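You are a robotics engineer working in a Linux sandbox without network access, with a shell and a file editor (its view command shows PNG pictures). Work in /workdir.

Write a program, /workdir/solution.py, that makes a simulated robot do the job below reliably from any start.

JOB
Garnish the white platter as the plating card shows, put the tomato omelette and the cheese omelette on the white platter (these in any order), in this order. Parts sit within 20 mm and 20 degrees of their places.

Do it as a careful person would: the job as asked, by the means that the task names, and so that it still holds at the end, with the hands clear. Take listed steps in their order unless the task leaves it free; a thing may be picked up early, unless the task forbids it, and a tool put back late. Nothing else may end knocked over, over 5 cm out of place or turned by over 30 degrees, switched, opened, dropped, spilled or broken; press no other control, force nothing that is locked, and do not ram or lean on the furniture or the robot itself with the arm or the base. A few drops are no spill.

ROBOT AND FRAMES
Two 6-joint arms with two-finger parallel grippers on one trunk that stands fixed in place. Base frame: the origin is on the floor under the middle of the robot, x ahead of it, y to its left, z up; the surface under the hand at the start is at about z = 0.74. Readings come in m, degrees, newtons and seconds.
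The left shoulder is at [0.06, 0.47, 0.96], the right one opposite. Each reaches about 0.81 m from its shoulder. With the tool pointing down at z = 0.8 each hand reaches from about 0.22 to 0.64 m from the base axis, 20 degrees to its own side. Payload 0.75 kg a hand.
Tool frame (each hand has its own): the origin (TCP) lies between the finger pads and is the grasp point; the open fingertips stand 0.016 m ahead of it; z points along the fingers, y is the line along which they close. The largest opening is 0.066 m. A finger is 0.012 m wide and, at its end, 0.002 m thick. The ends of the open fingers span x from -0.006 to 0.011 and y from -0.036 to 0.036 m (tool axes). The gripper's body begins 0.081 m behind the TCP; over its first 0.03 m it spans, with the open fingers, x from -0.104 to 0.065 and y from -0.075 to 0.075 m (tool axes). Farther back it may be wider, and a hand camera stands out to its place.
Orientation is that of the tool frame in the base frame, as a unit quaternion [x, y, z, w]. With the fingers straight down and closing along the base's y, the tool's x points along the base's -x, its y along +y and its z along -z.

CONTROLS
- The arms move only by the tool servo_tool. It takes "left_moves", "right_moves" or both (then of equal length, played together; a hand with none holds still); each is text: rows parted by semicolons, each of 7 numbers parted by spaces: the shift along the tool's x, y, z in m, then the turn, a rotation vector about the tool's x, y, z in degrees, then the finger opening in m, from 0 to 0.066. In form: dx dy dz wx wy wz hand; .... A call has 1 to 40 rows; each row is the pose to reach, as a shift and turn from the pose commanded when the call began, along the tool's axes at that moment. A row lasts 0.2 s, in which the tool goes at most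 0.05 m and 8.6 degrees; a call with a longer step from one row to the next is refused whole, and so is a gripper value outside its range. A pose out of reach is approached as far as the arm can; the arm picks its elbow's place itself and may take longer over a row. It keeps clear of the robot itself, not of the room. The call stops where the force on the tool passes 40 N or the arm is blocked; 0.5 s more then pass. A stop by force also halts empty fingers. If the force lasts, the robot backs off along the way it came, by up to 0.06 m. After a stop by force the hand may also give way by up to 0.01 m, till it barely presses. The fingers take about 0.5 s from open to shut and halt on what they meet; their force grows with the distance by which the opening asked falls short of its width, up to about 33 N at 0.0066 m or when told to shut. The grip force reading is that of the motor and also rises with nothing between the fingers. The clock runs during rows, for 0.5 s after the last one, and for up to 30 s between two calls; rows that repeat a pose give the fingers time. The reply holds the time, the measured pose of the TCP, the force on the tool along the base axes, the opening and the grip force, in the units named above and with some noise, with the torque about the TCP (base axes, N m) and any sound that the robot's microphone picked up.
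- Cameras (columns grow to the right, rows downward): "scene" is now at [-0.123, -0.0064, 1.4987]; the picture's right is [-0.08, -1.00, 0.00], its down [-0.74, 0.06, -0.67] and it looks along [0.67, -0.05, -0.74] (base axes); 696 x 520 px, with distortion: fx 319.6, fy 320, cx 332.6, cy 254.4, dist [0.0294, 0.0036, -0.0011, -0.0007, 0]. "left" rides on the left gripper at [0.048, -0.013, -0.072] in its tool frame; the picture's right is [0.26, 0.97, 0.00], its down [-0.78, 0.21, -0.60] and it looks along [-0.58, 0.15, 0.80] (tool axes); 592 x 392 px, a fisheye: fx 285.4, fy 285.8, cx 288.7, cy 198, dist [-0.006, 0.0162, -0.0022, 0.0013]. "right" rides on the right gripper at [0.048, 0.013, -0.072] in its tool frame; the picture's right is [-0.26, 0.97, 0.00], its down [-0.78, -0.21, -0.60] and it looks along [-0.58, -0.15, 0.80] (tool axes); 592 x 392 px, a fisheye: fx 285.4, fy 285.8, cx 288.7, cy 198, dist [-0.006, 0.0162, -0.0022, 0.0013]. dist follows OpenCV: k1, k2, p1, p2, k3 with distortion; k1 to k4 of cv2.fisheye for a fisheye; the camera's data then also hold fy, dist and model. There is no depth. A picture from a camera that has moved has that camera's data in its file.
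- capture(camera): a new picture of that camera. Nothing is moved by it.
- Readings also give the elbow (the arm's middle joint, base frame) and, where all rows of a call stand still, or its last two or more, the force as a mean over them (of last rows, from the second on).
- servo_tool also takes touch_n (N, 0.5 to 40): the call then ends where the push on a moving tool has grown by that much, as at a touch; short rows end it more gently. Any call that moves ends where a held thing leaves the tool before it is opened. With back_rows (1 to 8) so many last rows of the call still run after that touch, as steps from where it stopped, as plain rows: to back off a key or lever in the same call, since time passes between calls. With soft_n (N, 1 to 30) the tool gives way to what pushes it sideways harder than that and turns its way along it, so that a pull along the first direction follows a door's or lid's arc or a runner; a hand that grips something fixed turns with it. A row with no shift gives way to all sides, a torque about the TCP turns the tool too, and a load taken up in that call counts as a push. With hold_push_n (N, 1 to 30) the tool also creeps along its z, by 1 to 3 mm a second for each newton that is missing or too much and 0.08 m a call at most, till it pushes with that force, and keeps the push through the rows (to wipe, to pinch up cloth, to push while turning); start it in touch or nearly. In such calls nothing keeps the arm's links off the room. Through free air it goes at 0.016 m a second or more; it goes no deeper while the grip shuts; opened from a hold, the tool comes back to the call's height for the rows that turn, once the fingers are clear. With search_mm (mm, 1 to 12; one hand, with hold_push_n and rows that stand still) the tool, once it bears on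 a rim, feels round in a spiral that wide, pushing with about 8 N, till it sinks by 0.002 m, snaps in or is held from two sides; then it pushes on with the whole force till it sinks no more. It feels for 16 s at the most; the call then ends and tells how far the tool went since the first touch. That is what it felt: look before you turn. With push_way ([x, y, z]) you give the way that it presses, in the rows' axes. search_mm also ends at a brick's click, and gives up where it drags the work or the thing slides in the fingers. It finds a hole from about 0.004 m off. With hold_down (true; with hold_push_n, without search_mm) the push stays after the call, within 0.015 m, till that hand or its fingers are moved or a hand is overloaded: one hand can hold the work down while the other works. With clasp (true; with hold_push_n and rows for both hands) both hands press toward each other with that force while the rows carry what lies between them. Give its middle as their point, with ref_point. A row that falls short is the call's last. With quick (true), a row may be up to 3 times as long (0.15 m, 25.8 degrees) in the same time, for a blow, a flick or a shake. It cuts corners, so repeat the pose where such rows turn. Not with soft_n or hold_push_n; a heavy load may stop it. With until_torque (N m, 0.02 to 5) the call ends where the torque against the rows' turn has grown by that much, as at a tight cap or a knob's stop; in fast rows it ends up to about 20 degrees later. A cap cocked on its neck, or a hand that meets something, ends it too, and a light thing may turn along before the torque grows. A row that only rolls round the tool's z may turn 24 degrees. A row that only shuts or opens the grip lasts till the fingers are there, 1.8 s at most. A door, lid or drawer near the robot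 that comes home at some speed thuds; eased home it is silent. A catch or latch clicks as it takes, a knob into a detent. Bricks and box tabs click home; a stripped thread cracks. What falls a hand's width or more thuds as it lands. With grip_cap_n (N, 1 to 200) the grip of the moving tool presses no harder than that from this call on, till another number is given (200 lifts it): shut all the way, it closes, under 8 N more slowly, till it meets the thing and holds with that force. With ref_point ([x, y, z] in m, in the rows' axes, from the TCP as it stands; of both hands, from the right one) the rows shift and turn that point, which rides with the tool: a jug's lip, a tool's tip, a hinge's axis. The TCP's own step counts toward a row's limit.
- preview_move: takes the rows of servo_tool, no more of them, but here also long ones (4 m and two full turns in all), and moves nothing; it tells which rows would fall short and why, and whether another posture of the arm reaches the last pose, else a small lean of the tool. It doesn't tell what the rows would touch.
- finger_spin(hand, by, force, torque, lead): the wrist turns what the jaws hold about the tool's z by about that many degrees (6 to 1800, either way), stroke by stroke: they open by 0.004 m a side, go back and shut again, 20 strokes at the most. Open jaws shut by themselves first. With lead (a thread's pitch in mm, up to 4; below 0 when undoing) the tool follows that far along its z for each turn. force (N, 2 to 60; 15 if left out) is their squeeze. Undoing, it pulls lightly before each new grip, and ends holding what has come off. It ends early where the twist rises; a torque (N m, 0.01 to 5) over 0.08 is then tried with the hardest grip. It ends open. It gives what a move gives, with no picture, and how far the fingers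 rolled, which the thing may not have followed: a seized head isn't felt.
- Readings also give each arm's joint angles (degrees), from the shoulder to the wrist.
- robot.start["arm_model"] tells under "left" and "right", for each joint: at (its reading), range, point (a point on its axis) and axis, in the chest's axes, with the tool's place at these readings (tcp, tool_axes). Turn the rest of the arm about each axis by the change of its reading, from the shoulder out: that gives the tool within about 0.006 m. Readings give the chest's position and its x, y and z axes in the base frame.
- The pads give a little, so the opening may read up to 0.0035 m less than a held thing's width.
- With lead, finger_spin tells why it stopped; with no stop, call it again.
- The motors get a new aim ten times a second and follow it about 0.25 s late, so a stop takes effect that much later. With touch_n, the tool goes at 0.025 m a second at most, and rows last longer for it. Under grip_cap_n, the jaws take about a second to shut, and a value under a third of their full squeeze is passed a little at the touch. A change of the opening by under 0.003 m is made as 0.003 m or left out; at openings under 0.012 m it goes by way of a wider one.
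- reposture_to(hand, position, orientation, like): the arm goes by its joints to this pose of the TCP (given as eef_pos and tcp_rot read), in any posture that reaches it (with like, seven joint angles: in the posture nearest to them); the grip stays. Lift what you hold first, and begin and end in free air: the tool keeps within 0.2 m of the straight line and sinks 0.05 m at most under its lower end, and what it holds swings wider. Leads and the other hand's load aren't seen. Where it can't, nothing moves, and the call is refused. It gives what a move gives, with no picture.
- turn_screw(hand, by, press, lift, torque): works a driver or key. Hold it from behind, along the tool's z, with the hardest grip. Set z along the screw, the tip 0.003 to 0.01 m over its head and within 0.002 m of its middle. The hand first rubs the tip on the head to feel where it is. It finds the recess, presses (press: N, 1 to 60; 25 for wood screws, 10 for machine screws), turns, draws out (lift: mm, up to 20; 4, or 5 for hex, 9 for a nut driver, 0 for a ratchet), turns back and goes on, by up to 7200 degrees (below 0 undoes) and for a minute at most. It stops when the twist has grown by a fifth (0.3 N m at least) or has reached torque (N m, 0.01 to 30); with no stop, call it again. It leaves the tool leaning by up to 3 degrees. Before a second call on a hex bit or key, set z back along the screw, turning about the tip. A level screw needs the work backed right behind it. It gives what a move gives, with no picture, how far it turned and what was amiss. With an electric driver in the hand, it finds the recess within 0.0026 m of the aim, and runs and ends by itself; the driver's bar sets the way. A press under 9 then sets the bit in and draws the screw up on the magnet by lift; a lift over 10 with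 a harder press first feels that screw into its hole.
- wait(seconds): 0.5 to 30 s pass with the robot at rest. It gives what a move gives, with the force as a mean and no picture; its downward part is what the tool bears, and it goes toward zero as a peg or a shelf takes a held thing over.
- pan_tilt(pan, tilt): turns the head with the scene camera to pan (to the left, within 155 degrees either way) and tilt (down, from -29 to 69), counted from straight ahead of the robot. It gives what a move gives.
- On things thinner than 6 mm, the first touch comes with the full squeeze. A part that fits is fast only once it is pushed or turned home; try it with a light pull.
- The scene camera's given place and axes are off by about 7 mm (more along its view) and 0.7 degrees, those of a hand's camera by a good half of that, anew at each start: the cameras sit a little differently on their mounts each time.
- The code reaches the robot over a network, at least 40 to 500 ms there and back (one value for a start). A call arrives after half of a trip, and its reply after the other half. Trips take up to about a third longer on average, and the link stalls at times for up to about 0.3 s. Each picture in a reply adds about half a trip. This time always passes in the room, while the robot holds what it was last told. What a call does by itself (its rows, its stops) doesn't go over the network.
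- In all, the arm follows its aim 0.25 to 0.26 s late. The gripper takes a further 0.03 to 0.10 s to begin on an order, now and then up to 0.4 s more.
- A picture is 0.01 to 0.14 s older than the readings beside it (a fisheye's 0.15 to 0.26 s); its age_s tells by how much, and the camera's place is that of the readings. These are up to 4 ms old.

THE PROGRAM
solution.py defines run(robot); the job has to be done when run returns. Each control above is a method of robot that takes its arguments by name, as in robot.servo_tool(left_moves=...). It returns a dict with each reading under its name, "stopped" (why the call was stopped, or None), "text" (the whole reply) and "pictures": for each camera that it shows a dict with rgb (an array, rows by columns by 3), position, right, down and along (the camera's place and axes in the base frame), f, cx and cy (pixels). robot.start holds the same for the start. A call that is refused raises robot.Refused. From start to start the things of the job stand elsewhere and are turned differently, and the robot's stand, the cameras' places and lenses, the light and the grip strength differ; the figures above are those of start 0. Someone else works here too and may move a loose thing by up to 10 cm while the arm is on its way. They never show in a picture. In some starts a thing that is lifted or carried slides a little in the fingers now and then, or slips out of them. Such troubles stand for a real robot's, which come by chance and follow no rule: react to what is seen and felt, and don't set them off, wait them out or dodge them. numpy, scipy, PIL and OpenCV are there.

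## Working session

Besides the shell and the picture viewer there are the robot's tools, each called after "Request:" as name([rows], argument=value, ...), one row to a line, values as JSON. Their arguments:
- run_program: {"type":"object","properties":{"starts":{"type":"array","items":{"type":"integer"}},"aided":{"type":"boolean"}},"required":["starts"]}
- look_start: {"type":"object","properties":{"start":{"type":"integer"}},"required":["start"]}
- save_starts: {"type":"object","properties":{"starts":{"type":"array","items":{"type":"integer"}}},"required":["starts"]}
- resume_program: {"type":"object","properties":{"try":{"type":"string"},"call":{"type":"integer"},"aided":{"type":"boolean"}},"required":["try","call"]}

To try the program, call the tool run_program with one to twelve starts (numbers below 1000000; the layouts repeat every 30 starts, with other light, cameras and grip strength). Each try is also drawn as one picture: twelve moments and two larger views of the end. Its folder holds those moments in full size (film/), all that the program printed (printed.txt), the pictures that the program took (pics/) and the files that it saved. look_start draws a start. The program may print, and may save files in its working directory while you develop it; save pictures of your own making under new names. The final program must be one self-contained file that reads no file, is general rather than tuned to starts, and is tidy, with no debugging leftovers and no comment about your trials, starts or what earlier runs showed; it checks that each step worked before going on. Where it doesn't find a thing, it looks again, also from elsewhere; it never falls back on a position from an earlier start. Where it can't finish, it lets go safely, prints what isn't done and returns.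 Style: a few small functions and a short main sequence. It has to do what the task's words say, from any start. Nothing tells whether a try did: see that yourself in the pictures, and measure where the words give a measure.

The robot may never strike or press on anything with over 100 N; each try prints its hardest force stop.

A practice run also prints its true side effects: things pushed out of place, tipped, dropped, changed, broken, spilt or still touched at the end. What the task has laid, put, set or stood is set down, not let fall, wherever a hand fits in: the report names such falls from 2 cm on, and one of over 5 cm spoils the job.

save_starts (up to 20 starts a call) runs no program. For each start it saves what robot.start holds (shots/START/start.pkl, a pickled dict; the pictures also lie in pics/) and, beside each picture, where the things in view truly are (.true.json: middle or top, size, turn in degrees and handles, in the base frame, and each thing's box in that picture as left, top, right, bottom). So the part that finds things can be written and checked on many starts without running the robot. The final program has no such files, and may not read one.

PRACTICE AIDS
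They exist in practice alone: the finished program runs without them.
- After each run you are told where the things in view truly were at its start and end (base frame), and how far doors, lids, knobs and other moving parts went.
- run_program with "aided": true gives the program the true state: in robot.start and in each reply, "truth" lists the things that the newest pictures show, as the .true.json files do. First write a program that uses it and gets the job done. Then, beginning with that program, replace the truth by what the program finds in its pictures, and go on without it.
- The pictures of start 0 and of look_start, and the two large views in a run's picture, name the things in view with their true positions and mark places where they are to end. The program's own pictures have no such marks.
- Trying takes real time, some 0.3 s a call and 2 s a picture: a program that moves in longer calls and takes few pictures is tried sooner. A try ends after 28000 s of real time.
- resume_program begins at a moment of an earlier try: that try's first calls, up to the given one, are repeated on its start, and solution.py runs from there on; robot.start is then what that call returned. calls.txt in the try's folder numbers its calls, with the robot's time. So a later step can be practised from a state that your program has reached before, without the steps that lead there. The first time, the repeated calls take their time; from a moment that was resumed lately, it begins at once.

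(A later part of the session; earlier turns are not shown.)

```bash
cd /workdir/w; cat src/a_*.py src/b_*.py src/c_*.py
```

```text
"""Garnish the white platter as the plating card shows, then put both omelettes in its middle.

Poses are 4x4 matrices in the base frame; lengths are in metres and angles in degrees.
"""
from collections import Counter
from dataclasses import dataclass
from itertools import product

import cv2
import numpy as np
from scipy.spatial.transform import Rotation

TABLE = 0.74
OPEN = 0.066


class Trouble(Exception):
    """A step that cannot be finished."""


# ---------------------------------------------------------------- geometry

def pose(position=(0, 0, 0), rotation=np.eye(3)):
    position, rotation = np.asarray(position, float), np.asarray(rotation, float)
    result = np.zeros(np.broadcast_shapes(position.shape[:-1], rotation.shape[:-2]) + (4, 4))
    result[..., :3, :3], result[..., :3, 3], result[..., 3, 3] = rotation, position, 1
    return result


def turn(yaw=0, lean=0, roll=0):
    """Turn about z; then lean so that a downward finger points ahead; then roll about x."""
    angles = np.stack(np.broadcast_arrays(yaw, -np.asarray(lean), roll), -1)
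    return pose(rotation=Rotation.from_euler("ZYX", angles, degrees=True).as_matrix())


def angles_of(frame):
    return Rotation.from_matrix(frame[..., :3, :3]).as_euler("ZYX", degrees=True) * [1, -1, 1]


def nudge(values):
    """The pose given by a shift and a rotation vector."""
    return pose(values[:3], cv2.Rodrigues(np.radians(values[3:6]))[0])


def apply(frame, points):
    return np.asarray(points) @ np.swapaxes(frame[..., :3, :3], -1, -2) + frame[..., None, :3, 3]


def lifted(frame, height):
    return pose((0, 0, height)) @ frame


def length(vectors):
    return np.linalg.norm(vectors, axis=-1)


def unit(vectors):
    return vectors / (length(vectors)[..., None] + 1e-12)


def angle_between(first, second):
    return np.degrees(np.arccos(np.clip((unit(first) * unit(second)).sum(-1), -1, 1)))


def wrap(angle, period=360):
    return (angle + period / 2) % period - period / 2


def ring(radius, z, count=24):
    angle = np.linspace(0, 2 * np.pi, count, endpoint=False)
    return np.c_[radius * np.cos(angle), radius * np.sin(angle), np.full(count, z)]


def rounded(size_x, size_y, radius, z):
    arc = ring(radius, z, 32)
    return np.concatenate([arc[np.arange(8 * k, 8 * k + 9) % 32] + [x * (size_x / 2 - radius), y * (size_y / 2 - radius), 0]
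                           for k, (x, y) in enumerate([(1, 1), (-1, 1), (-1, -1), (1, -1)])])


def block(xs, ys, zs):
    return np.array(list(product(xs, ys, zs)), float)


def along(loop, count):
    """Evenly spaced points on a closed polygon."""
    loop = np.vstack([loop, loop[:1]])
    way = np.r_[0, np.cumsum(length(np.diff(loop, axis=0)))]
    steps = (np.arange(count) + 0.5) * way[-1] / count
    return np.stack([np.interp(steps, way, column) for column in loop.T], 1)


def lathe(*profile):
    return np.vstack([ring(radius / 1000, z / 1000) for radius, z in profile])


# ---------------------------------------------------------------- shapes

PLATTER = rounded(0.251, 0.331, 0.045, 0.0165)
BOARD = np.vstack([rounded(0.32, 0.21, 0.012, z) for z in (0.001, 0.012)])
CARD = np.array([[0, 0.21, 0.002], [0, -0.21, 0.002], [0.147, -0.21, 0.262], [0.147, 0.21, 0.262]])
PLATE = np.vstack([rounded(0.124, 0.205, 0.007, z) for z in (0.047, 0.0495)] + [block([0.075], (-0.096, 0.096), [0.047])])
SPATULA = [rounded(0.05, 0.08, 0.01, 0.009), block((-0.003, 0.003), (-0.12, -0.04), [0.01]),
           rounded(0.02, 0.095, 0.008, 0.013) - [0, 0.163, 0]]

# Cross sections of a finger, with y counted outward from the fingertip's inner face.
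FINGER = np.vstack([block((-0.0012, 0.0088), (0, 0.0011), [0.016]), block((-0.0187, 0.0192), (0.0046, 0.0228), [-0.035]),
                    block((-0.026, 0.026), (0.006, 0.036), [-0.050]), block((-0.026, 0.026), (0.006, 0.036), [-0.075])])
DOWN = pose(rotation=np.diag([-1, 1, -1]))


@dataclass(eq=False)
class Kind:
    """A kind of part: convex, centred on its origin, and gripped along its y axis."""
    name: str
    shape: np.ndarray
    colour: tuple  # log brightness, redness and yellowness, less those of the table
    faces: tuple = ()  # rims of its flat top and bottom
    round: bool = True
    yaws: tuple = tuple(range(0, 360, 15))  # how it may lie, counted from the card's picture
    slack: float = 0.0004  # how uneven its outline is
    contrast: np.ndarray = None  # what tells a ragged outline from the edges within it

    def outline(self, eye):
        """The silhouette, then those stretches of the faces' rims that are seen within it."""
        outer = along(silhouette(self.shape, eye), 48)
        rims = [along(silhouette(face, eye), 48) for face in self.faces if (eye[2] - face[0, 2]) * np.sign(face[0, 2]) > 0.02]
        rims = [rim[length(unit(rim - eye)[:, None] - unit(outer - eye)).min(1) * length(eye) > 0.0027] for rim in rims]
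        return [outer] + [rim for rim in rims if len(rim) > 3]


TRIANGLE = np.array([[35, 15.5, 0], [33, 19.5, 0], [-33, 19.5, 0], [-35, 15.5, 0], [-3, -19, 0], [3, -19, 0]]) / 1000
SLICES = (TRIANGLE + [0, 0, 0.007], TRIANGLE - [0, 0, 0.007])
BUN = lathe((8, 13), (17, 8), (26, 2), (20, -7), (10, -13))

TOMATO = Kind("tomato slice", lathe((21, 6.5), (21.6, 2), (21.5, -3), (18, -6.5)), (-0.25, 0.56, -0.04), (lathe((21, 6.5)),))
TOAST = Kind("toast triangle", np.vstack(SLICES), (-0.05, 0.07, 0.13), SLICES, round=False, yaws=(-10, -5, 0, 5, 10))
POT = Kind("relish pot", lathe((25, 13), (23, -13.5)), (-0.35, 0.5, 0), (lathe((25, 13)), lathe((21.8, 13))))
MUSHROOM = Kind("mushroom", lathe((4, 9.5), (9, 8), (14, 5), (16.3, 1), (16.8, -3), (16.5, -6.5), (14, -9.5)),
                (-0.3, 0.1, -0.01), (lathe((14, -9.5)),), slack=0.0007)
PARSLEY = Kind("parsley tuft", lathe((7, 11), (12.5, 6), (15.5, 0), (12.5, -6), (7, -11)), (-1, -0.57, 0.6),
               slack=0.002, contrast=np.array([-0.3, -0.3, 0.3]))
OMELETTE = Kind("omelette", BUN * ([2, 0.94, 1] - [0, 0.15, 0] * (BUN[:, :1] / 0.026) ** 2), (-0.1, 0.15, 0.12),
                round=False, yaws=(-30, -15, 0, 15, 150, 165, 180, 195), slack=0.0027, contrast=np.array([0.12, 0.6, 0.8]))

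# The plating card, step by step: x ahead, y to the left and yaw, from the platter's middle.
GARNISH = ([(TOMATO, x, 0.113, 0) for x in (0.075, 0.025, -0.025, -0.075)]
           + [(TOAST, 0.0805, y, -90) for y in (0.04, -0.04)]
           + [(POT, 0.0705, -0.112, 0)]
           + [(MUSHROOM, x, -0.117, 0) for x in (0.0155, -0.0315, -0.0785)]
           + [(PARSLEY, -0.0855, 0, 0)])
PLATING = GARNISH + [(OMELETTE, -0.008, -0.032, -40), (OMELETTE, -0.002, 0.046, -40)]


@dataclass(eq=False)
class Part:
    kind: Kind
    frame: np.ndarray
    score: float = 0.0

    @property
    def centre(self):
        return self.frame[:3, 3]

# ---------------------------------------------------------------- pictures

def camera_pose(picture):
    axes = np.column_stack([picture["right"], picture["down"], picture["along"]])
    return pose(picture["position"], Rotation.from_matrix(axes).as_matrix())


def sample(image, pixels, outside=0):
    """The image's values at an array of pixel positions."""
    flat = np.asarray(pixels, np.float32).reshape(-1, 2)
    padded = np.resize(flat, (len(flat) // 1000 + 1, 1000, 2))
    values = cv2.remap(image, padded, None, cv2.INTER_LINEAR, borderValue=(outside,) * 4)
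    return values.reshape(-1, *image.shape[2:])[:len(flat)].reshape(pixels.shape[:-1] + image.shape[2:])


class View:
    """A picture as log brightness, redness and yellowness, with the pose of its camera."""

    def __init__(self, picture, hand=None):
        self.lens, self.hand, self.given = picture, hand, camera_pose(picture)
        self.frame, self.opening = self.given, hand and hand.opening
        red, green, blue = cv2.split(np.log(cv2.GaussianBlur(picture["rgb"].astype(np.float32), (0, 0), 0.8) + 10))
        self.colour = cv2.merge([(red + green + blue) / 3, red - green, green - blue])
        self.clear = np.ones(red.shape, np.float32)
        if hand:
            self.follow_hand()

    def follow_hand(self):
        """Place the camera by what is known of its arm, and mask the fingers."""
        self.frame = self.hand.true_camera(self.given)
        self.clear[:] = 0
        cv2.circle(self.clear, (int(self.lens["cx"]), int(self.lens["cy"])), 285, 1, -1)
        for side in (-1, 1):
            finger = (FINGER + [0, self.opening / 2, 0]) * [1, side, 1]
            edges = np.linspace(finger[:, None], finger[None], 6).reshape(-1, 3)
            pixels = self.pixels(apply(np.linalg.inv(self.hand.mount @ nudge(self.hand.errors[:6])), edges))
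            cv2.fillConvexPoly(self.clear, cv2.convexHull(pixels.astype(np.int32)), 0)
        self.clear = cv2.erode(self.clear, np.ones((7, 7)))

    def pixels(self, points):
        """Project points given in the camera's frame."""
        lens, k = self.lens, self.lens["dist"]
        x, y, z = np.moveaxis(points, -1, 0)
        if lens["model"] == "fisheye":
            radius = np.hypot(x, y) + 1e-12
            angle = np.minimum(np.arctan2(radius, z), 1.4)
            scale = angle * np.polyval([*k[::-1], 1], angle ** 2) / radius
            x, y = x * scale, y * scale
        else:
            x, y = x / np.maximum(z, 1e-3), y / np.maximum(z, 1e-3)
            square = x * x + y * y
            scale = np.polyval([k[4], k[1], k[0], 1], square) + 2 * k[2] * y + 2 * k[3] * x
            x, y = x * scale + k[3] * square, y * scale + k[2] * square
        return np.stack([x * lens["f"] + lens["cx"], y * lens["fy"] + lens["cy"]], -1)

    def project(self, points):
        return self.pixels(apply(np.linalg.inv(self.frame), points))

    def magnification(self, point):
        return self.lens["f"] / length(self.frame[:3, 3] - point)

    def outline(self, kind, frame):
        seen = np.linalg.inv(self.frame) @ frame
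        return [self.pixels(apply(seen, loop)) for loop in kind.outline(np.linalg.inv(seen)[:3, 3])]

    def look_up(self, pixels):
        """The colours at these pixels, and whether each is in clear view."""
        return sample(self.colour, pixels), sample(self.clear, pixels) > 0.99


def silhouette(shape, eye):
    """The corners of a convex shape's outline, clockwise as seen from the eye."""
    rays = shape - eye
    ahead = unit(unit(rays).mean(0))
    across = unit(np.cross(ahead, [0.6, 0.8, 0]))
    flat = rays @ np.c_[across, np.cross(ahead, across)] / np.maximum(rays @ ahead, 1e-3)[:, None]
    return shape[cv2.convexHull(flat.astype(np.float32), returnPoints=False)[:, 0]]


def outward(pixels):
    tangent = unit(np.roll(pixels, -1, -2) - np.roll(pixels, 1, -2))
    return np.stack([tangent[..., 1], -tangent[..., 0]], -1)


def find_edges(view, pixels, normals, reach, contrast=None):
    """A near and clear edge across each outline point, and how far it can be trusted.

    With a contrast (colour weights), only an outward drop of that colour counts."""
    steps = np.arange(-reach - 1.5, reach + 1.6, 0.5)
    colours, clear = view.look_up(pixels[:, None] + steps[:, None] * normals[:, None])
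    drop = colours[:, :-4] - colours[:, 4:]
    strength = (length(drop * [1, 2, 2]) if contrast is None else drop @ contrast).clip(0) * (clear[:, :-4] & clear[:, 4:])
    before, peak, after, steps = strength[:, :-2], strength[:, 1:-1], strength[:, 2:], steps[3:-3]
    peak = peak * (before > 0) * (after > 0) * (peak >= np.maximum(before, after))
    best = np.arange(len(peak)), (peak / (peak + 0.2) * (1 - 0.5 * (steps / reach) ** 2)).argmax(1)
    fine = np.clip((after - before) / (2 * (2 * peak - before - after) + 1e-6), -1, 1)[best]
    return pixels + (steps[best[1]] + fine / 2)[:, None] * normals, np.clip(peak[best] / 0.1 - 0.3, 0, 1)


def align(sights, values, spread, reaches, mean=None):
    """Adjust values until outlines lie on the edges in the pictures.

    sights(values) lists (view, pose of a thing in that camera's frame, outline, contrast), where
    outline(eye) gives closed loops of points; spread tells how far values may stray from their mean."""
    mean = values if mean is None else mean
    for reach in reaches:
        matches = []
        for view, frame, outline, contrast in sights(values):
            loops = outline(np.linalg.inv(frame)[:3, 3])
            points, normals = np.vstack(loops), np.vstack([outward(view.pixels(apply(frame, loop))) for loop in loops])
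            matches.append((points, normals, *find_edges(view, view.pixels(apply(frame, points)), normals, reach, contrast)))

        def misfit(trial):
            return np.concatenate([((view.pixels(apply(frame, points)) - edges) * normals).sum(1)
                                   for (view, frame, *_), (points, normals, edges, _) in zip(sights(trial), matches)])

        now, trust = misfit(values), np.concatenate([match[3] for match in matches])
        slopes = np.stack([(misfit(values + 1e-3 * step) - now) / 1e-3 for step in np.diag(spread)], 1)
        step = np.zeros(len(values))
        for width in np.geomspace(reach, reach / 5, 6):
            weighted = slopes.T * trust / (1 + ((now + slopes @ step) / width) ** 2) ** 2 / (reach / 2) ** 2
            step = -np.linalg.solve(weighted @ slopes + np.eye(len(values)), weighted @ now + (values - mean) / spread)
        values = values + step * spread
    return values
```

```bash
cd /workdir/w; cat src/d_*.py src/e_*.py src/f_*.py
```

```text
# ---------------------------------------------------------------- arms

SQUEEZE = 4  # newtons: too little to dent soft food
UPPER_ARM, FOREARM, WRIST = 0.3059, 0.3, 0.2
# Expected errors: camera mount (shift, turn), six joint zeros, sag of shoulder and elbow (degrees per metre).
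ARM_SPREAD = np.array([0.003] * 3 + [0.4] * 3 + [1, 1.5, 1.5, 3, 3, 3] + [2, 2])


class Hand:
    """One arm. Its poses are true ones: it corrects its motors' readings by its own errors."""

    def __init__(self, robot, side):
        self.robot, self.side = robot, side
        self.shoulder = np.add(robot.start["chest position"], robot.start["arm_model"][side]["point"][1])
        self.facing = 25 if side == "right" else -35
        self.errors = np.zeros(len(ARM_SPREAD))
        self.read(robot.start)
        self.aim, self.grip = self.reading, OPEN
        self.mount = np.linalg.inv(self.reading) @ camera_pose(robot.start["pictures"][side])

    def read(self, reply):
        self.reading = pose(reply[self.side + "_eef_pos"], Rotation.from_quat(reply[self.side + "_tcp_rot"]).as_matrix())
        self.opening, self.bearing = reply[self.side + "_opening"], reply[self.side + "_contact_force"][2]

    def posture(self, tool):
        """Wrist, elbow and the upper arm's rise for tool poses."""
        wrist = tool[..., :3, 3] - WRIST * tool[..., :3, 2]
        span = wrist - self.shoulder
        cosine = (UPPER_ARM ** 2 + length(span) ** 2 - FOREARM ** 2) / (2 * UPPER_ARM * length(span))
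        rise = (np.arcsin(unit(span)[..., 2]) + np.arccos(np.clip(cosine, -1, 1)))[..., None]
        elbow = self.shoulder + UPPER_ARM * (unit(span * [1, 1, 0]) * np.cos(rise) + np.sin(rise) * [0, 0, 1])
        return wrist, elbow, np.degrees(rise[..., 0])

    def reaches(self, tool):
        """Whether tool poses leave each joint some room, with the wrist bent well away from straight."""
        wrist, elbow, rise = self.posture(tool)
        span, forearm = length(wrist - self.shoulder), unit(wrist - elbow)
        hinge = unit(np.cross(forearm, tool[..., :3, 2]))
        bend, roll = angle_between(forearm, tool[..., :3, 2]), angle_between(hinge, np.cross([0, 0, 1], wrist - self.shoulder))
        twist = wrap(angles_of(tool @ DOWN)[..., 0] - self.facing)
        spin = wrap(np.degrees(np.arctan2((hinge * tool[..., :3, 0]).sum(-1), (hinge * tool[..., :3, 1]).sum(-1))) + twist) - twist
        rise = rise + self.errors[7] + self.errors[12] * (span - 0.33)
        return (0.18 < span) & (span < 0.6) & (rise > 9.5) & (20 < bend) & (bend < 118) & (roll < 70) & (abs(spin) < 155) & (abs(twist) < 135)

    def true_tool(self, reading, errors=None):
        errors = self.errors if errors is None else errors
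        wrist, elbow, _ = self.posture(reading)
        hinge = unit(np.cross([0, 0, 1], wrist - self.shoulder))
        forearm, tool = unit(wrist - elbow), reading[:3, 2]
        points = [self.shoulder, self.shoulder, elbow, wrist, wrist, wrist]
        axes = [np.array([0, 0, 1]), hinge, hinge, forearm, unit(np.cross(forearm, tool)), tool]
        levers = (wrist + 0.08 * tool - np.array([self.shoulder, elbow])) @ np.cross(hinge, [0, 0, 1])
        angles = errors[6:12] + np.r_[0, errors[12:14] * (levers - [0.4, 0.25]), 0, 0, 0]
        for point, axis, angle in reversed(list(zip(points, axes, angles))):
            reading = nudge(np.r_[point, axis * angle]) @ pose(-point) @ reading
        return reading

    def true_camera(self, given, errors=None):
        errors = self.errors if errors is None else errors
        return self.true_tool(given @ np.linalg.inv(self.mount), errors) @ self.mount @ nudge(errors[:6])

    def reading_for(self, tool):
        reading = tool
        for _ in range(4):
            reading = reading @ np.linalg.inv(self.true_tool(reading)) @ tool
        return reading

    @property
    def tool(self):
        return self.true_tool(self.reading)

    def path(self, start, end, pace):
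        """Poses from start to end, eased in and out; the wrist goes straight, so it stays within reach."""
        ends = np.array([start, end])
        angles = angles_of(ends @ DOWN)
        angles[:, 0] = wrap(angles[:, 0] - self.facing) + self.facing
        places = np.c_[self.posture(ends)[0][:, :2], ends[:, 2, 3]]
        need = max(length(places[1] - places[0]) / pace, length(angles[1] - angles[0]) / 7.5)
        for count in range(int(need) + 2, 100):
            speeds = np.minimum(np.minimum(np.arange(1, count + 1), np.arange(count, 0, -1)), 2)
            share = np.r_[0, np.cumsum(speeds)][:, None] / speeds.sum()
            poses = turn(*(angles[0] + share * (angles[1] - angles[0])).T) @ DOWN
            poses[:, :3, 3] = places[0] + share * (places[1] - places[0]) + WRIST * poses[:, :3, 2] * [1, 1, 0]
            if length(np.diff(poses[:, :3, 3], axis=0)).max() < pace and np.diff(share, axis=0).max() * need <= 1:
                return list(poses[1:])

    def play(self, poses, **options):
        """Send motor poses as rows. Returns False if they were refused or the arm was stopped."""
        for first in range(0, len(poses), 40):
            steps = np.linalg.inv(self.aim) @ np.array(poses[first:first + 40])
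            rows = np.c_[steps[:, :3, 3], Rotation.from_matrix(steps[:, :3, :3]).as_rotvec(degrees=True)]
            text = "; ".join(" ".join(f"{value:.5f}" for value in [*row, self.grip]) for row in rows)
            try:
                reply = self.robot.servo_tool(**{self.side + "_moves": text}, **options)
            except self.robot.Refused:
                return False
            self.read(reply)
            self.aim = self.aim @ steps[-1]
            if reply["stopped"] or length(self.aim[:3, 3] - self.reading[:3, 3]) > 0.035:
                self.aim = self.reading
                self.read(self.robot.wait(seconds=1.5))
                return False
        return True

    def move(self, *targets, pace=0.04):
        poses = [self.aim]
        for target in targets:
            poses += self.path(poses[-1], self.reading_for(target), pace)
        return self.play(poses[1:] + poses[-1:])

    def settle(self, target):
        """Go to a nearby pose and shift the aim until the soft joints have got there, but lean on nothing."""
        wanted = self.reading_for(target)
        for gain in (1, 0.8, 0.6, 0.6):
            miss = wanted[:3, 3] - self.reading[:3, 3]
            if length(miss) < 0.0012:
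                break
            lead = np.clip(self.aim[:3, 3] + gain * miss - wanted[:3, 3], -0.008, (0.008, 0.008, 0.016))
            aim = pose(lead) @ wanted
            if not self.play(self.path(self.aim, aim, 0.01) + [aim]):
                return False
            if self.bearing > 5.5:
                return self.play([lifted(self.aim, self.reading[2, 3] - self.aim[2, 3] - 0.001)] * 2)
        return True

        self.grip = opening
        self.play([self.aim] * 2, grip_cap_n=SQUEEZE)

    def look(self):
        return View(self.robot.capture(camera=self.side)["pictures"][self.side], self)


# ---------------------------------------------------------------- the table's large things

WHITE, GREEN, GREY, RED = np.array([[1, -0.33, -0.67], [0, -1, 0.3], [-0.4, -0.7, 0], [0, 1, 0]])
LANDMARKS = {"platter": (PLATTER, WHITE), "board": (BOARD, GREEN), "card": (CARD, WHITE), "iron": (PLATE, GREY)}
CORNER, EXTENT = np.array([0.15, -0.70]), np.array([0.80, 1.25])


def table_grid(cell, z):
    """Points on a level plane over the work area; rows run along x."""
    rows, columns = np.indices(np.round(EXTENT / cell).astype(int))
    return np.dstack([CORNER[0] + rows * cell, CORNER[1] + columns * cell, np.full(rows.shape, z)])


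def paint(image, points, cell, value, corner=CORNER):
    """Fill the convex hull of points, seen from above."""
    pixels = np.round((points[:, 1::-1] - corner[::-1]) / cell * 16).astype(np.int32)
    return cv2.fillConvexPoly(image, cv2.convexHull(pixels), value, shift=4)


def on_table(x, y, yaw):
    return pose((x, y, TABLE)) @ turn(yaw)


def stencil(outline, cell):
    """Weights that average the inside of an outline and take off the average of a band a little way outside it."""
    inside, larger = (paint(np.zeros((129, 129)), shape, cell, 1, np.full(2, -64 * cell))
                      for shape in (outline, outline + 0.05 * (outline - outline.mean(0))))
    band = cv2.dilate(larger, np.ones((9, 9))) - larger
    return inside / inside.sum() - band / band.sum()


def find_pattern(view, patches, yaws, low=(0.25, -0.55), cell=0.004):
    """Where flat outlines each have the most of their colour inside and the least around: x, y and yaw."""
    scores = []
    for outline, contrast in patches:
        grid = table_grid(cell, TABLE + outline[:, 2].max())
        image = view.look_up(view.project(grid))[0] @ contrast
        image = np.maximum(image, np.median(image))
        scores.append([cv2.filter2D(image.astype(np.float32), -1, stencil(apply(turn(yaw), outline), cell)) for yaw in yaws])
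    allowed = (grid[..., :2] > low) & (grid[..., :2] < np.minimum(np.add(low, (0.5, 0.9)), (0.9, 0.36)))
    score = np.maximum(scores, 0).prod(0) ** (1 / len(patches)) * allowed.all(-1)
    if score.max() < 0.08:
        raise Trouble("the platter, the board, the card or the iron is not to be seen")
    turned, row, column = np.unravel_index(score.argmax(), score.shape)
    return [*grid[row, column, :2], yaws[turned]]


def find_landmarks(view):
    platter = find_pattern(view, [(PLATTER, WHITE)], range(-45, 46, 3))
    board = find_pattern(view, [(BOARD, GREEN)], range(-90, 90, 3))
    card_shadow = np.vstack([CARD[:2], block([0.3], (-0.305, 0.305), [0.002])])  # what the leaning card hides of the table
    card = find_pattern(view, [(card_shadow, WHITE)], range(-20, 21, 2), (platter[0] + 0.125, -0.55))
    handle = block((-0.15, -0.07), (-0.09, 0.09), [0.05])
    iron = find_pattern(view, [(PLATE, GREY), (handle, RED)], range(-20, 21, 4), (0.25, 0))
    return np.array([platter, board, card, iron])


def landmark_sights(view, camera, places):
    inverse = np.linalg.inv(camera)
    return [(view, inverse @ on_table(*place), lambda eye, shape=shape: [along(silhouette(shape, eye), 120)], contrast)
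            for place, (shape, contrast) in zip(places, LANDMARKS.values())]


# ---------------------------------------------------------------- obstacles and free paths

CELL = 0.002
MARGINS = (0, 0.002, 0.006, 0.012)
CEILING = 1.08  # fingertips at this height pass over everything on the table


def hand_points(opening):
    """Points on the lower side of the fingers, and of the rail, the cameras and the wrist."""
    share = np.array([0, 0.08, 0.16, 0.28, 0.45, 0.7, 1])[:, None, None]
    finger = (FINGER[:4] + share * (FINGER[4:8] - FINGER[:4])).reshape(-1, 3)
    finger = np.vstack([finger, (finger[0::4] + finger[3::4]) / 2, FINGER[8:]]) + [0, opening / 2, 0]
    body = [block((-0.035, 0, 0.03), np.linspace(-0.076, 0.076, 9), (-0.078, -0.105)),
            block((0.045, 0.066), (-0.025, 0, 0.025), (-0.069, -0.09)),
            block((-0.11, -0.085, -0.06), (-0.026, 0, 0.026), (-0.09, -0.135)),
            block((-0.04, 0.04), (-0.04, 0.04), (-0.15, -0.23))]
    return np.vstack([finger, finger * [1, -1, 1]]), np.vstack(body)


class Relief:
    """Heights over the table, widened by each of the margins."""

    def __init__(self, world, without=None, bare=False):
        grid = table_grid(CELL, TABLE)
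        heights = np.full(grid.shape[:2], TABLE, np.float32)
        heights[grid[..., 0] < 0.19] = 0.85
        heights[grid[..., 1] > 0.5] = 1.0
        heights[grid[..., 1] < -0.66] = 1.3
        for frame, points in [(world.board, BOARD)] + ([] if bare else world.solids(without)):
            points = apply(frame, points)
            heights = np.maximum(heights, paint(np.zeros_like(heights), points, CELL, points[:, 2].max()))
        for frame, profile in world.slopes():
            heights = np.maximum(heights, TABLE + profile(*np.moveaxis(apply(np.linalg.inv(frame), grid), -1, 0)[:2]))
        disks = [cv2.getStructuringElement(cv2.MORPH_ELLIPSE, (2 * round(margin / CELL) + 1,) * 2) for margin in MARGINS]
        self.grid, self.heights = grid, heights.astype(np.float32)
        self.maps = np.dstack([cv2.dilate(heights, disk) for disk in disks])

    def overlap(self, points):
        """For each margin, how far a set of points must rise to be clear."""
        cells = np.clip(np.round((points[..., :2] - CORNER) / CELL).astype(int), 0, np.array(self.maps.shape[:2]) - 1)
        return (self.maps[cells[..., 0], cells[..., 1]] - points[..., 2:]).max(-2)


def platter_profile(x, y):
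    beyond = np.stack([abs(x) - 0.08, abs(y) - 0.12], -1)
    edge = length(np.maximum(beyond, 0)) - 0.0455
    return np.where(edge < 0, np.interp(edge, [-0.02, -0.004], [0.006, 0.017]), 0)


def card_profile(x, y):
    return np.where((abs(y) < 0.211) & (x > -0.002), np.interp(x, [0, 0.15, 0.45], [0.004, 0.265, 0.3]), 0)


def iron_profile(x, y):
    """The hot plate with its two wells and its handle, and the open lid behind it."""
    lengthwise, crosswise = 0.86 * x + 0.51 * (abs(y) - 0.0515), 0.86 * (abs(y) - 0.0515) - 0.51 * x
    inside = 0.077 - np.hypot(lengthwise, abs(crosswise) + 0.043)
    height = np.interp(x, [0.06, 0.062, 0.076, 0.135], [0.05, 0.06, 0.06, 0.29]) - np.clip(1.2 * inside, 0, 0.016)
    return np.where((abs(y) < 0.107) & (x > -0.155) & (x < 0.18), height, 0)


class World:
    """What is known of the table."""

    def __init__(self, robot):
        self.robot, self.hands = robot, [Hand(robot, "left"), Hand(robot, "right")]
        self.places, self.scene_errors = np.zeros((4, 3)), np.zeros(6)
        self.spatula, self.parts, self.failed_spots = None, [], []
        self.surveys, self.touched = 0, False

    platter = property(lambda self: on_table(*self.places[0]))
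    board = property(lambda self: on_table(*self.places[1]))
    card = property(lambda self: on_table(*self.places[2]))
    iron = property(lambda self: on_table(*self.places[3]))

    def solids(self, without=None):
        spatula = [] if self.spatula is None else [(self.spatula, piece) for piece in SPATULA]
        return spatula + [(part.frame, part.kind.shape) for part in self.parts if part is not without]

    def slopes(self):
        return [(self.platter, platter_profile), (self.card, card_profile), (self.iron, iron_profile)]


def park(hand):
    rest = pose((0.29, hand.shoulder[1] * 0.93, 1.0)) @ DOWN
    if length(hand.tool[:3, 3] - rest[:3, 3]) > 0.04:
        hand.move(lifted(hand.tool, max(0.89 - hand.tool[2, 3], 0)), rest)


def make_way(world, hand):
    for other in world.hands:
        if other is not hand:
            park(other)


def travel(hand, relief, target, load=None, gap=0.025):
    """Go to a pose: up as far as the way needs, across, and down."""
    points = np.vstack([*hand_points(max(hand.grip, hand.opening)), *([] if load is None else [load])])
    start = hand.true_tool(hand.aim)
    middle = hand.path(start, target, 0.05)
    middle = middle[len(middle) // 2]
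    routes = []
    for index, detour in enumerate([None, (-0.08, 0, 0), (-0.16, 0, 0), (0, -0.06 * np.sign(middle[1, 3]), 0)]):
        stops = [start, pose(detour) @ middle, target] if detour else [start, target]
        way = np.array([start] + [step for a, b in zip(stops, stops[1:]) for step in hand.path(a, b, 0.02)])
        level = (way[:, 2, 3] + relief.overlap(apply(way, points))[:, -1]).max() + gap
        stops = [lifted(stop, max(min(level, CEILING) - stop[2, 3], 0)) for stop in stops]
        routes.append((level + index / 100 + (not hand.reaches(np.array(stops[1:])).all()), index, stops))
    stops = min(routes)[2]
    stops = stops[int(stops[0][2, 3] - start[2, 3] < 0.002):] + [target] * int(stops[-1][2, 3] - target[2, 3] > 0.001)
    return hand.move(*stops, pace=0.045 if load is None else 0.03)


def viewpoint(hand, relief, point, distance, yaw, lean):
    """The free pose nearest to the wanted yaw and lean that has the point in clear view; None if there is none."""
    options = block(np.arange(-120, 121, 10), np.arange(-20, 51, 5), (0, 0.04, 0.1))
    ahead = distance + options[:, 2]
    sight = np.c_[-0.25 * (ahead - 0.06), 0 * ahead, ahead]
    poses = pose(point) @ turn(yaw + options[:, 0], options[:, 1]) @ DOWN @ pose(-sight)
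    free = relief.overlap(apply(poses, np.vstack(hand_points(OPEN))))[:, -1] < -0.015
    cost = abs(options[:, 0]) / 2 + abs(options[:, 1] - lean) + 800 * options[:, 2] + np.where(free & hand.reaches(poses), 0, np.inf)
    return poses[cost.argmin()] if np.isfinite(cost.min()) else None


def look_at(hand, world, point, distance, yaw, lean):
    relief, hand.grip = Relief(world), OPEN
    make_way(world, hand)
    target = viewpoint(hand, relief, point, distance, yaw, lean)
    if target is not None:
        travel(hand, relief, target)
    return hand.look()


def finger_sights(view, camera):
    """The edges of the open fingers, which show how a camera sits on its hand."""
    corners = FINGER[[4, 0, 2]].tolist() + [FINGER[3] + 0.7 * (FINGER[7] - FINGER[3])]
    edge = np.vstack([np.linspace(a, b, count + 2)[1:-1] for a, b, count in zip(corners, corners[1:], (40, 12, 30))])
    edge = edge + [0, OPEN / 2, 0]
    return [(view, np.linalg.inv(camera), lambda eye: [edge, (edge * [1, -1, 1])[::-1]], np.array([-0.3, 0, 0]))]


def share_on_edges(view, frame, outline, contrast):
    pixels = view.pixels(apply(frame, outline(np.linalg.inv(frame)[:3, 3])[0]))
    edges, trust = find_edges(view, pixels, outward(pixels), 4, contrast)
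    return np.mean(trust * (length(edges - pixels) < 1.5))


def calibrate(world, overview, views):
    """Fit the arms' errors, the scene camera and the landmarks to the outlines in all views."""
    hands = world.hands
    spread = np.r_[[0.006] * 3, [0.6] * 3, [0.03, 0.03, 5] * 4, ARM_SPREAD, ARM_SPREAD]
    mean = np.r_[np.zeros(6), world.places.ravel(), 0 * ARM_SPREAD, 0 * ARM_SPREAD]

    def sights(values):
        errors = dict(zip(hands, values[18:].reshape(2, -1)))
        cameras = [overview.given @ nudge(values[:6])] + [view.hand.true_camera(view.given, errors[view.hand]) for view in views]
        found = [landmark_sights(view, camera, values[6:18].reshape(4, 3)) for view, camera in zip([overview, *views], cameras)]
        return sum(found + [finger_sights(hand.fingers, hand.mount @ nudge(errors[hand][:6])) for hand in hands], [])

    values = np.r_[world.scene_errors, world.places.ravel(), hands[0].errors, hands[1].errors]
    values = align(sights, values, spread, (40, 30, 20, 14, 10, 6, 4, 3), mean)
    if share_on_edges(*sights(values)[0]) < 0.72:
        raise Trouble("the platter's rim does not fit the pictures")
    world.scene_errors, world.places = values[:6], values[6:18].reshape(4, 3)
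    hands[0].errors, hands[1].errors = values[18:].reshape(2, -1)
    overview.frame = overview.given @ nudge(world.scene_errors)
    for view in views:
        view.follow_hand()
```

```bash
cd /workdir/w; cat src/g_*.py src/h_*.py
```

```text
# ---------------------------------------------------------------- finding the parts

def edge_field(image, floor):
    """Edge directions as complex numbers with doubled angles, of size near 1 where the step is above floor."""
    slope = (cv2.Sobel(image, -1, 1, 0) + 1j * cv2.Sobel(image, -1, 0, 1)) / 8
    field = (np.atleast_3d(slope) ** 2).sum(-1)
    return field / (abs(field) + floor ** 2)


class Chart:
    """Several views blended into one picture from straight above, in colours relative to the table's."""

    def __init__(self, world, views):
        self.grid, ground = table_grid(CELL, TABLE), Relief(world, bare=True).heights
        self.grid[..., 2] = cv2.GaussianBlur(np.minimum(ground, TABLE + 0.04), (0, 0), 3) + 0.011
        wood = (ground == TABLE) & (abs(self.grid[..., 0] - world.places[1, 0] - 0.07) < 0.25) & (abs(self.grid[..., 1] + 0.1) < 0.5)
        total, weights = 0, 1e-9
        for view in views:
            colour, clear = view.look_up(view.project(self.grid))
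            rays = view.frame[:3, 3] - self.grid
            weight = cv2.blur(cv2.erode(clear * 1.0, np.ones((7, 7))), (7, 7)) * unit(rays)[..., 2] ** 8 / length(rays) ** 3
            if view is views[0]:
                colour = first = colour - np.median(colour[wood], 0)
            total += weight[..., None] * (colour - np.median((colour - first)[(weight > weight.max() / 5) & (ground < 0.8)], 0))
            weights += weight
        self.colour, self.ground = total / weights[..., None], ground
        self.edges = edge_field(self.colour * [1, 2, 2], 0.04)

    def likeness(self, colour):
        return np.exp(-length((self.colour - colour) / [0.5, 0.16, 0.14]) ** 2 / (1 + abs(colour[1]) + abs(colour[2])) ** 2)

    def match(self, pieces, colour, yaws):
        """For each cell, how well a footprint fits there by its edges and its first piece's colour, and at which yaw."""
        size, likeness = int(length(np.vstack(pieces)).max() / CELL) + 4, self.likeness(colour)
        best, best_yaw = np.zeros((2, *likeness.shape))
        for yaw in yaws:
            masks = [paint(np.zeros((2 * size + 1,) * 2), apply(turn(yaw), piece), CELL, 1, np.full(2, -size * CELL)) for piece in pieces]
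            rim = edge_field(cv2.GaussianBlur(np.max(masks, 0), (0, 0), 1), 0.15)
            edges = cv2.filter2D(self.edges.real, -1, rim.real) + cv2.filter2D(self.edges.imag, -1, rim.imag)
            score = edges / abs(rim).sum() * cv2.filter2D(likeness, -1, masks[0] / masks[0].sum()).clip(0) ** 0.5
            best, best_yaw = np.maximum(best, score), np.where(score > best, yaw, best_yaw)
        return best * (self.ground < TABLE + 0.058), best_yaw

    def candidates(self, kind, taken, count):
        """The likeliest places for a kind of part, away from the points that are taken."""
        score, yaw = self.match([kind.shape], kind.colour, [0] if kind.round else range(0, 360, 10))
        if kind is OMELETTE:
            score *= 2 * cv2.blur(abs(self.edges), (11, 11))
        else:
            score *= self.ground < TABLE + 0.03
        if kind is POT:
            score *= cv2.filter2D(self.likeness((-0.6, -0.1, -0.35)), -1, np.pad(np.zeros((15, 15)), 6, constant_values=0.01))
        found = []
        for _ in range(count):
            for point in taken + [frame[:3, 3] for frame, _ in found]:
                score[length(self.grid[..., :2] - point[:2]) < 0.03] = 0
            cell = np.unravel_index(score.argmax(), score.shape)
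            found.append((pose(self.grid[cell]) @ turn(yaw[cell]), score[cell]))
        return found


def outline_score(kind, frame, views):
    """The share of a part's visible outline that lies on edges in the views; its faces' rims add to that."""
    outer, inner = [], []
    for view in views:
        slack = 0.6 + kind.slack * view.magnification(frame[:3, 3])
        for index, pixels in enumerate(view.outline(kind, frame)):
            edges, trust = find_edges(view, pixels, outward(pixels), round(1 + 1.5 * slack), kind.contrast)
            hits = trust * np.exp(-(length(edges - pixels) / slack) ** 2 / 2)
            (inner if index else outer).extend(hits[view.look_up(pixels)[1]] - 0.3 * bool(index))
    return (sum(outer) + sum(inner) / 2) / max(len(outer), 30)


def crispness(part, views):
    """How abruptly the shading changes across the rims within a part's outline: 0.2 or more at a real rim."""
    peaks = []
    for view in views:
        for pixels in view.outline(part.kind, part.frame)[1:]:
            profiles = view.look_up(pixels[:, None] + np.arange(-4.5, 5)[:, None] * outward(pixels)[:, None])[0]
            slopes = length(cv2.blur(np.diff(profiles, axis=1), (1, 3)) * [1, 2, 2])
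            peaks.extend((slopes[:, 2:-2] - np.maximum(slopes[:, :-4], slopes[:, 4:])).max(1))
    return 10 * np.clip(peaks or [0], -0.03, 0.03).mean()


def fit_part(kind, frame, views, spread, reaches):
    """Shift and turn a part, by about spread, until its outline lies on the edges in the views."""
    def placed(values):
        return pose(frame[:3, 3]) @ nudge(values) @ pose(rotation=frame[:3, :3])

    def sights(values):
        there = placed(values)
        return [(view, inverse @ there, kind.outline, kind.contrast) for view, inverse in zip(views, inverses)]

    inverses = [np.linalg.inv(view.frame) for view in views]
    frame = placed(align(sights, np.zeros(6), np.array(spread), reaches))
    return Part(kind, frame, outline_score(kind, frame, views))


def best_views(views, point, count=4):
    around = point + ring(0.02, 0, 8)
    worth = [view.look_up(view.project(around))[1].mean() ** 2 / length(view.frame[:3, 3] - point) for view in views]
    return [views[index] for index in np.argsort(worth)[::-1][:count] if worth[index] > 0]


def sweep(kind, frames, views, rise):
    """The frames, each shifted to where its outline best follows the edges in the views, best first."""
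    steps = np.arange(-0.018, 0.019, 0.003)
    shifts, centre = block(steps, steps, np.arange(-0.002, rise + 0.003, 0.002)), frames[0][:3, 3]
    scores = np.zeros((len(frames), len(shifts)))
    for view in views:
        field = edge_field(view.colour * [1, 2, 2], 0.03) * view.clear
        field = cv2.GaussianBlur(np.dstack([field.real, field.imag]), (0, 0), 0.0013 * view.magnification(centre))
        offsets = view.project(centre + shifts) - view.project(centre[None])
        for score, frame in zip(scores, frames):
            loops = view.outline(kind, frame)
            across = (np.vstack([outward(loop) for loop in loops])[::2] @ [1, 1j]) ** 2
            score += sample(field, np.vstack(loops)[::2] + offsets[:, None]).reshape(len(shifts), -1) @ across.view(float)
    return [pose(shifts[scores[index].argmax()]) @ frames[index] for index in np.argsort(-scores.max(1))]


def locate(kind, guess, views, ground):
    """The pose near a guess that fits the views best: lying flat, or else leaning, on edge or overturned."""
    views, yaw = best_views(views, guess[:3, 3]), angles_of(guess)[0]
    if not views:
        return Part(kind, guess)
    radius = 0.015 if kind is OMELETTE else 0.012 + length(kind.shape).max()
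    nearby = ground.heights[length(ground.grid[..., :2] - guess[:2, 3]) < radius]
    low, rise = nearby.min(), min(np.ptp(nearby), 0.016) * (kind is not OMELETTE)
    scale = max(view.magnification(guess[:3, 3]) for view in views) / 1000

    def best_fit(turns, tilt):
        starts = [pose((*guess[:2, 3], low - apply(each, kind.shape)[:, 2].min())) @ each for each in turns]
        if kind.contrast is None:
            starts, reaches = sweep(kind, starts, views, rise)[:5], np.array([3, 2, 1, 0])
        else:
            starts, reaches = [lifted(start, rise / 2) for start in starts], np.array([14, 10, 7, 5, 4])
        spread = [0.01, 0.01, 0.002 + rise / 4, tilt, tilt, 15]
        return max((fit_part(kind, start, views, spread, np.round(2 + scale * reaches)) for start in starts), key=lambda part: part.score)

    def leaning(*tilts):
        ways = block(range(0, 360, 30), tilts, [0] if kind.round else (-10, 0, 10))
        return [turn(way, tilt) @ turn(yaw + spin - way) for way, tilt, spin in ways]

    fits = [(0, best_fit(turn(yaw + np.arange(0, 360 if kind is TOAST else 1, 10)), 0.01))]
    if kind in (TOMATO, TOAST, MUSHROOM):
        fits.append((0.08, best_fit(turn(np.arange(0, 360, 10), 0, -90), 3)))
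    if kind.contrast is None and rise > 0.002:
        fits.append((0.05, best_fit(leaning(15, 30, 45), 12)))
    if kind is PARSLEY:
        fits.append((0.05, best_fit(turn(np.arange(0, 360, 60), 45), 10)))
    if kind is MUSHROOM:
        overturned = [best_fit(turn([0], 180), 0.01)] + ([best_fit(leaning(125, 140, 155), 6)] if rise > 0.002 else [])
        fits += [(0.23 - crispness(part, views), part) for part in overturned]
    return max(fits, key=lambda fit: fit[1].score - fit[0])[1]


def find_parts(world, views):
    """Look for the spatula and for as many parts of each kind as the card needs."""
    chart = Chart(world, views)
    score, yaw = chart.match(SPATULA, (0, 0.35, 0.35), range(-30, 31))
    cell = np.unravel_index(score.argmax(), score.shape)
    world.spatula = on_table(*chart.grid[cell][:2], yaw[cell]) if score[cell] > 0.25 else None
    world.parts = []
    ground = Relief(world)
    for kind in (POT, PARSLEY, TOMATO, OMELETTE, TOAST, MUSHROOM):
        needed, found = sum(step[0] is kind for step in PLATING), []
        for guess, likeness in chart.candidates(kind, [part.centre for part in world.parts], needed + 4):
            if sum(worth > 1.05 for worth, _ in found) < needed and likeness > 0.1:
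                part = locate(kind, guess, views[1:], ground)
                others = world.parts + [other for _, other in found]
                if part.score > 0.3 and all(length(part.centre - other.centre) > 0.025 for other in others):
                    found.append((part.score + likeness, part))
        world.parts += [part for _, part in sorted(found, key=lambda pair: -pair[0])[:needed]]

# ---------------------------------------------------------------- planning a transfer

PAD = np.array([0.0035, 0, 0.016])  # the middle between the fingertips, in the tool's frame
GAPS = ((0.010, 0), (0.006, 0.4), (0.0035, 1.2))  # room between an open finger and the part, and its cost


@dataclass
class Transfer:
    """How one hand takes a part to a goal: tool poses and finger openings at both ends."""
    cost: float
    hand: Hand = None
    goal: np.ndarray = None
    pick: np.ndarray = None
    place: np.ndarray = None
    width: float = 0
    pick_opening: float = 0
    place_opening: float = 0


def cheapest(transfers):
    return min(transfers, key=lambda transfer: transfer.cost)


def grasps(kind, standing, thorough):
    """Tool poses in a part's frame, with the part's width between the fingers and a cost for each."""
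    skews = (0, -15, 15, -30, 30, -47, 47) if kind is TOAST and not standing else [0]
    depths = [-1] if kind is OMELETTE else (2, 4, 6.5, 9, 13)
    options = product([0] if kind.round else (0, 180), skews, range(-128, 129, 4 if thorough else 8), depths, (0, 4, 7)[:1 + 2 * (thorough and kind.round)])
    side, skew, lean, depth, short = np.array(list(options)).T
    upright = turn(0, 0, 90 * standing)
    across = kind.shape @ upright[:3, :3]
    waist = across[abs(across[:, 1]) > abs(across[:, 1]).max() - 1e-4, 2].mean() * (not standing)
    width = np.ptp(across[:, 1]) * np.interp(abs(skew), (0, 15, 30, 47), (1, 1.035, 1.155, 1.35))
    middle = pose(np.c_[-np.clip(skew / 2700, -0.015, 0.015) - short / 1000, 0 * skew, waist + 0 * skew])
    tools = middle @ upright @ turn(side + skew, lean) @ DOWN @ pose(np.outer(depth / 1000, [0, 0, 1]) - PAD)
    return tools, width, abs(skew) / 10 + short / 3 + np.interp(depth, (2, 4, 9), (1.6, 0.5, 0)) * (kind is not OMELETTE)


def retreat(tool, distance):
    """A tool pose drawn back as straight up as the flat sides of its fingers allow."""
    across = tool[..., :3, 1]
    return pose(distance * unit([0, 0, 1] - across * across[..., 2:])) @ tool


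def tool_costs(hand, relief, tools, widths, gaps):
    """The cost of having the tool at each pose around a part, and the best opening there."""
    cost, opening = np.full(tools.shape[:-2], np.inf), np.zeros(tools.shape[:-2])
    usable = tools[..., 2, 2] < -0.55
    for distance in (0, 0.035):
        usable[usable] = hand.reaches(retreat(tools[usable], distance)) if usable.any() else []
    if not usable.any():
        return cost, opening
    tools, widths = tools[usable], np.broadcast_to(widths, usable.shape)[usable]
    fingers, body = hand_points(0)
    sides = np.repeat([[0, 0.5, 0], [0, -0.5, 0]], len(fingers) // 2, 0)

    def crowding(openings):
        overlap = relief.overlap(apply(tools, fingers + sides * openings[:, None, None]))
        return np.where(overlap[:, 0] < -0.0005, np.clip(overlap / 0.003 + 0.7, 0, 1) @ [3, 2, 0.8, 0.3], np.inf)

    openings = np.array([np.minimum(widths + 2 * gap, OPEN) for gap, _ in gaps])
    shut = crowding(widths)
    costs = np.array([np.maximum(shut, crowding(each)) + extra for each, (_, extra) in zip(openings, gaps)])
    clearance = -relief.overlap(apply(tools, body))[:, -2:]
    yaw, lean, roll = angles_of(tools @ DOWN).T
    span = length(hand.posture(tools)[0] - hand.shoulder)
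    strain = (wrap(yaw - hand.facing) / 110) ** 2 + ((lean - 8) / 45) ** 2 + (roll / 25) ** 2 + np.interp(span, (0.57, 0.6), (0, 1))
    cost[usable] = costs.min(0) + strain + np.where(clearance[:, 0] > 0.002, np.interp(clearance[:, 1], (0, 0.015), (3, 0)), np.inf)
    opening[usable] = openings[costs.argmin(0), np.arange(len(tools))]
    return cost, opening


def resting(kind, frames, relief):
    """The frames, raised or lowered until the part rests on what is below it."""
    return pose(relief.overlap(apply(frames, kind.shape))[..., :1] * [0, 0, 1]) @ frames


def free_spots(kind, goal, relief):
    """The goal at each yaw allowed, shifted a little where something is in the way, and the cost of each."""
    shifts = np.vstack([[0, 0, 0], ring(0.004, 0, 8), ring(0.008, 0, 8), ring(0.011, 0, 8)])
    spots = pose(shifts) @ (goal @ turn(kind.yaws))[:, None]
    overlap = relief.overlap(apply(spots, kind.shape))
    cost = np.clip(overlap / 0.003, 0, 1) @ [4, 2, 0.3, 0] + length(shifts) / 0.006 + np.where(overlap[..., 0] > 0.002, np.inf, 0)
    return spots[np.arange(len(spots)), cost.argmin(1)], cost.min(1) + (np.abs(kind.yaws) / 7) ** 1.5 * (kind is TOAST)


def plan_transfer(hand, relief, part, goal, tilts, thorough):
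    """The best way for a hand to take a part to a goal, where it may be let go tilted by one of these angles."""
    kind, tilts = part.kind, np.union1d(tilts, np.negative(tilts))
    standing = kind is TOAST and abs(part.frame[2, 2]) < 0.4
    tools, widths, cost = grasps(kind, standing, thorough)
    ways = block(range(0, 360 if kind.round else 1, 5 if thorough else 15), [0], [0] if standing else (-16, -8, 0, 8, 16))
    picks = (part.frame @ turn(*ways.T))[:, None] @ tools
    pick_cost, pick_opening = tool_costs(hand, relief, picks, widths, [(0.0045, 0)] if kind is OMELETTE else GAPS)
    pick_cost += (ways[:, 2:] / 11) ** 2 + cost
    held = np.argsort(pick_cost.min(0))[:min(np.isfinite(pick_cost.min(0)).sum(), 200)]
    if not len(held):
        return Transfer(np.inf)
    spots, spot_cost = free_spots(kind, goal, relief)
    spot, lean, roll = np.array(list(product(range(len(spots)), [0] if standing else tilts, tilts if standing else (-8, 0, 8)))).T
    ends = spots[spot] @ turn(0, lean, roll)
    places = (ends if kind is OMELETTE else resting(kind, ends, relief))[:, None] @ tools[held]
    place_cost, place_opening = tool_costs(hand, relief, places, widths[held], ((0.005, 0), (0.003, 0.5)))
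    place_cost += (spot_cost[spot] + abs(lean / 10) ** 1.5 + abs(roll / 8) ** 1.5)[:, None]
    total = pick_cost.min(0)[held] + place_cost.min(0)
    best = total.argmin()
    pick, place = (pick_cost[:, held[best]].argmin(), held[best]), (place_cost[:, best].argmin(), best)
    return Transfer(total[best], hand, spots[spot[place[0]]], picks[pick], places[place], widths[held[best]], pick_opening[pick], place_opening[place])


def on_platter(world, kind, x, y, yaw):
    return world.platter @ pose((x, y, 0.006 - kind.shape[:, 2].min())) @ turn(yaw)


def plan(world, part, goal, thorough=False):
    """The next transfer toward a goal: straight there, or else to a stop in the platter's middle for a new grip."""
    def best(start, end, tilts=(0, 8, 16)):
        return cheapest(plan_transfer(hand, relief, start, end, tilts, thorough and start is part) for hand in world.hands)

    relief, kind = Relief(world, without=part), part.kind
    options = [best(part, goal)]
    if options[0].cost > (14 if kind is OMELETTE else 6):
        for y, yaw in product((-0.03, 0.04), [0] if kind.round else range(0, 360, 60)):
            first = best(part, on_platter(world, kind, -0.01, y, yaw), (0, 16) if part.frame[2, 2] > 0.5 else (0, 16, 32, 44, 54, 66, 78))
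            if np.isfinite(first.cost):
                first.cost += best(Part(kind, first.goal), goal).cost + 0.5
                options.append(first)
    return cheapest(options) if thorough or np.isfinite(cheapest(options).cost) else plan(world, part, goal, True)
```

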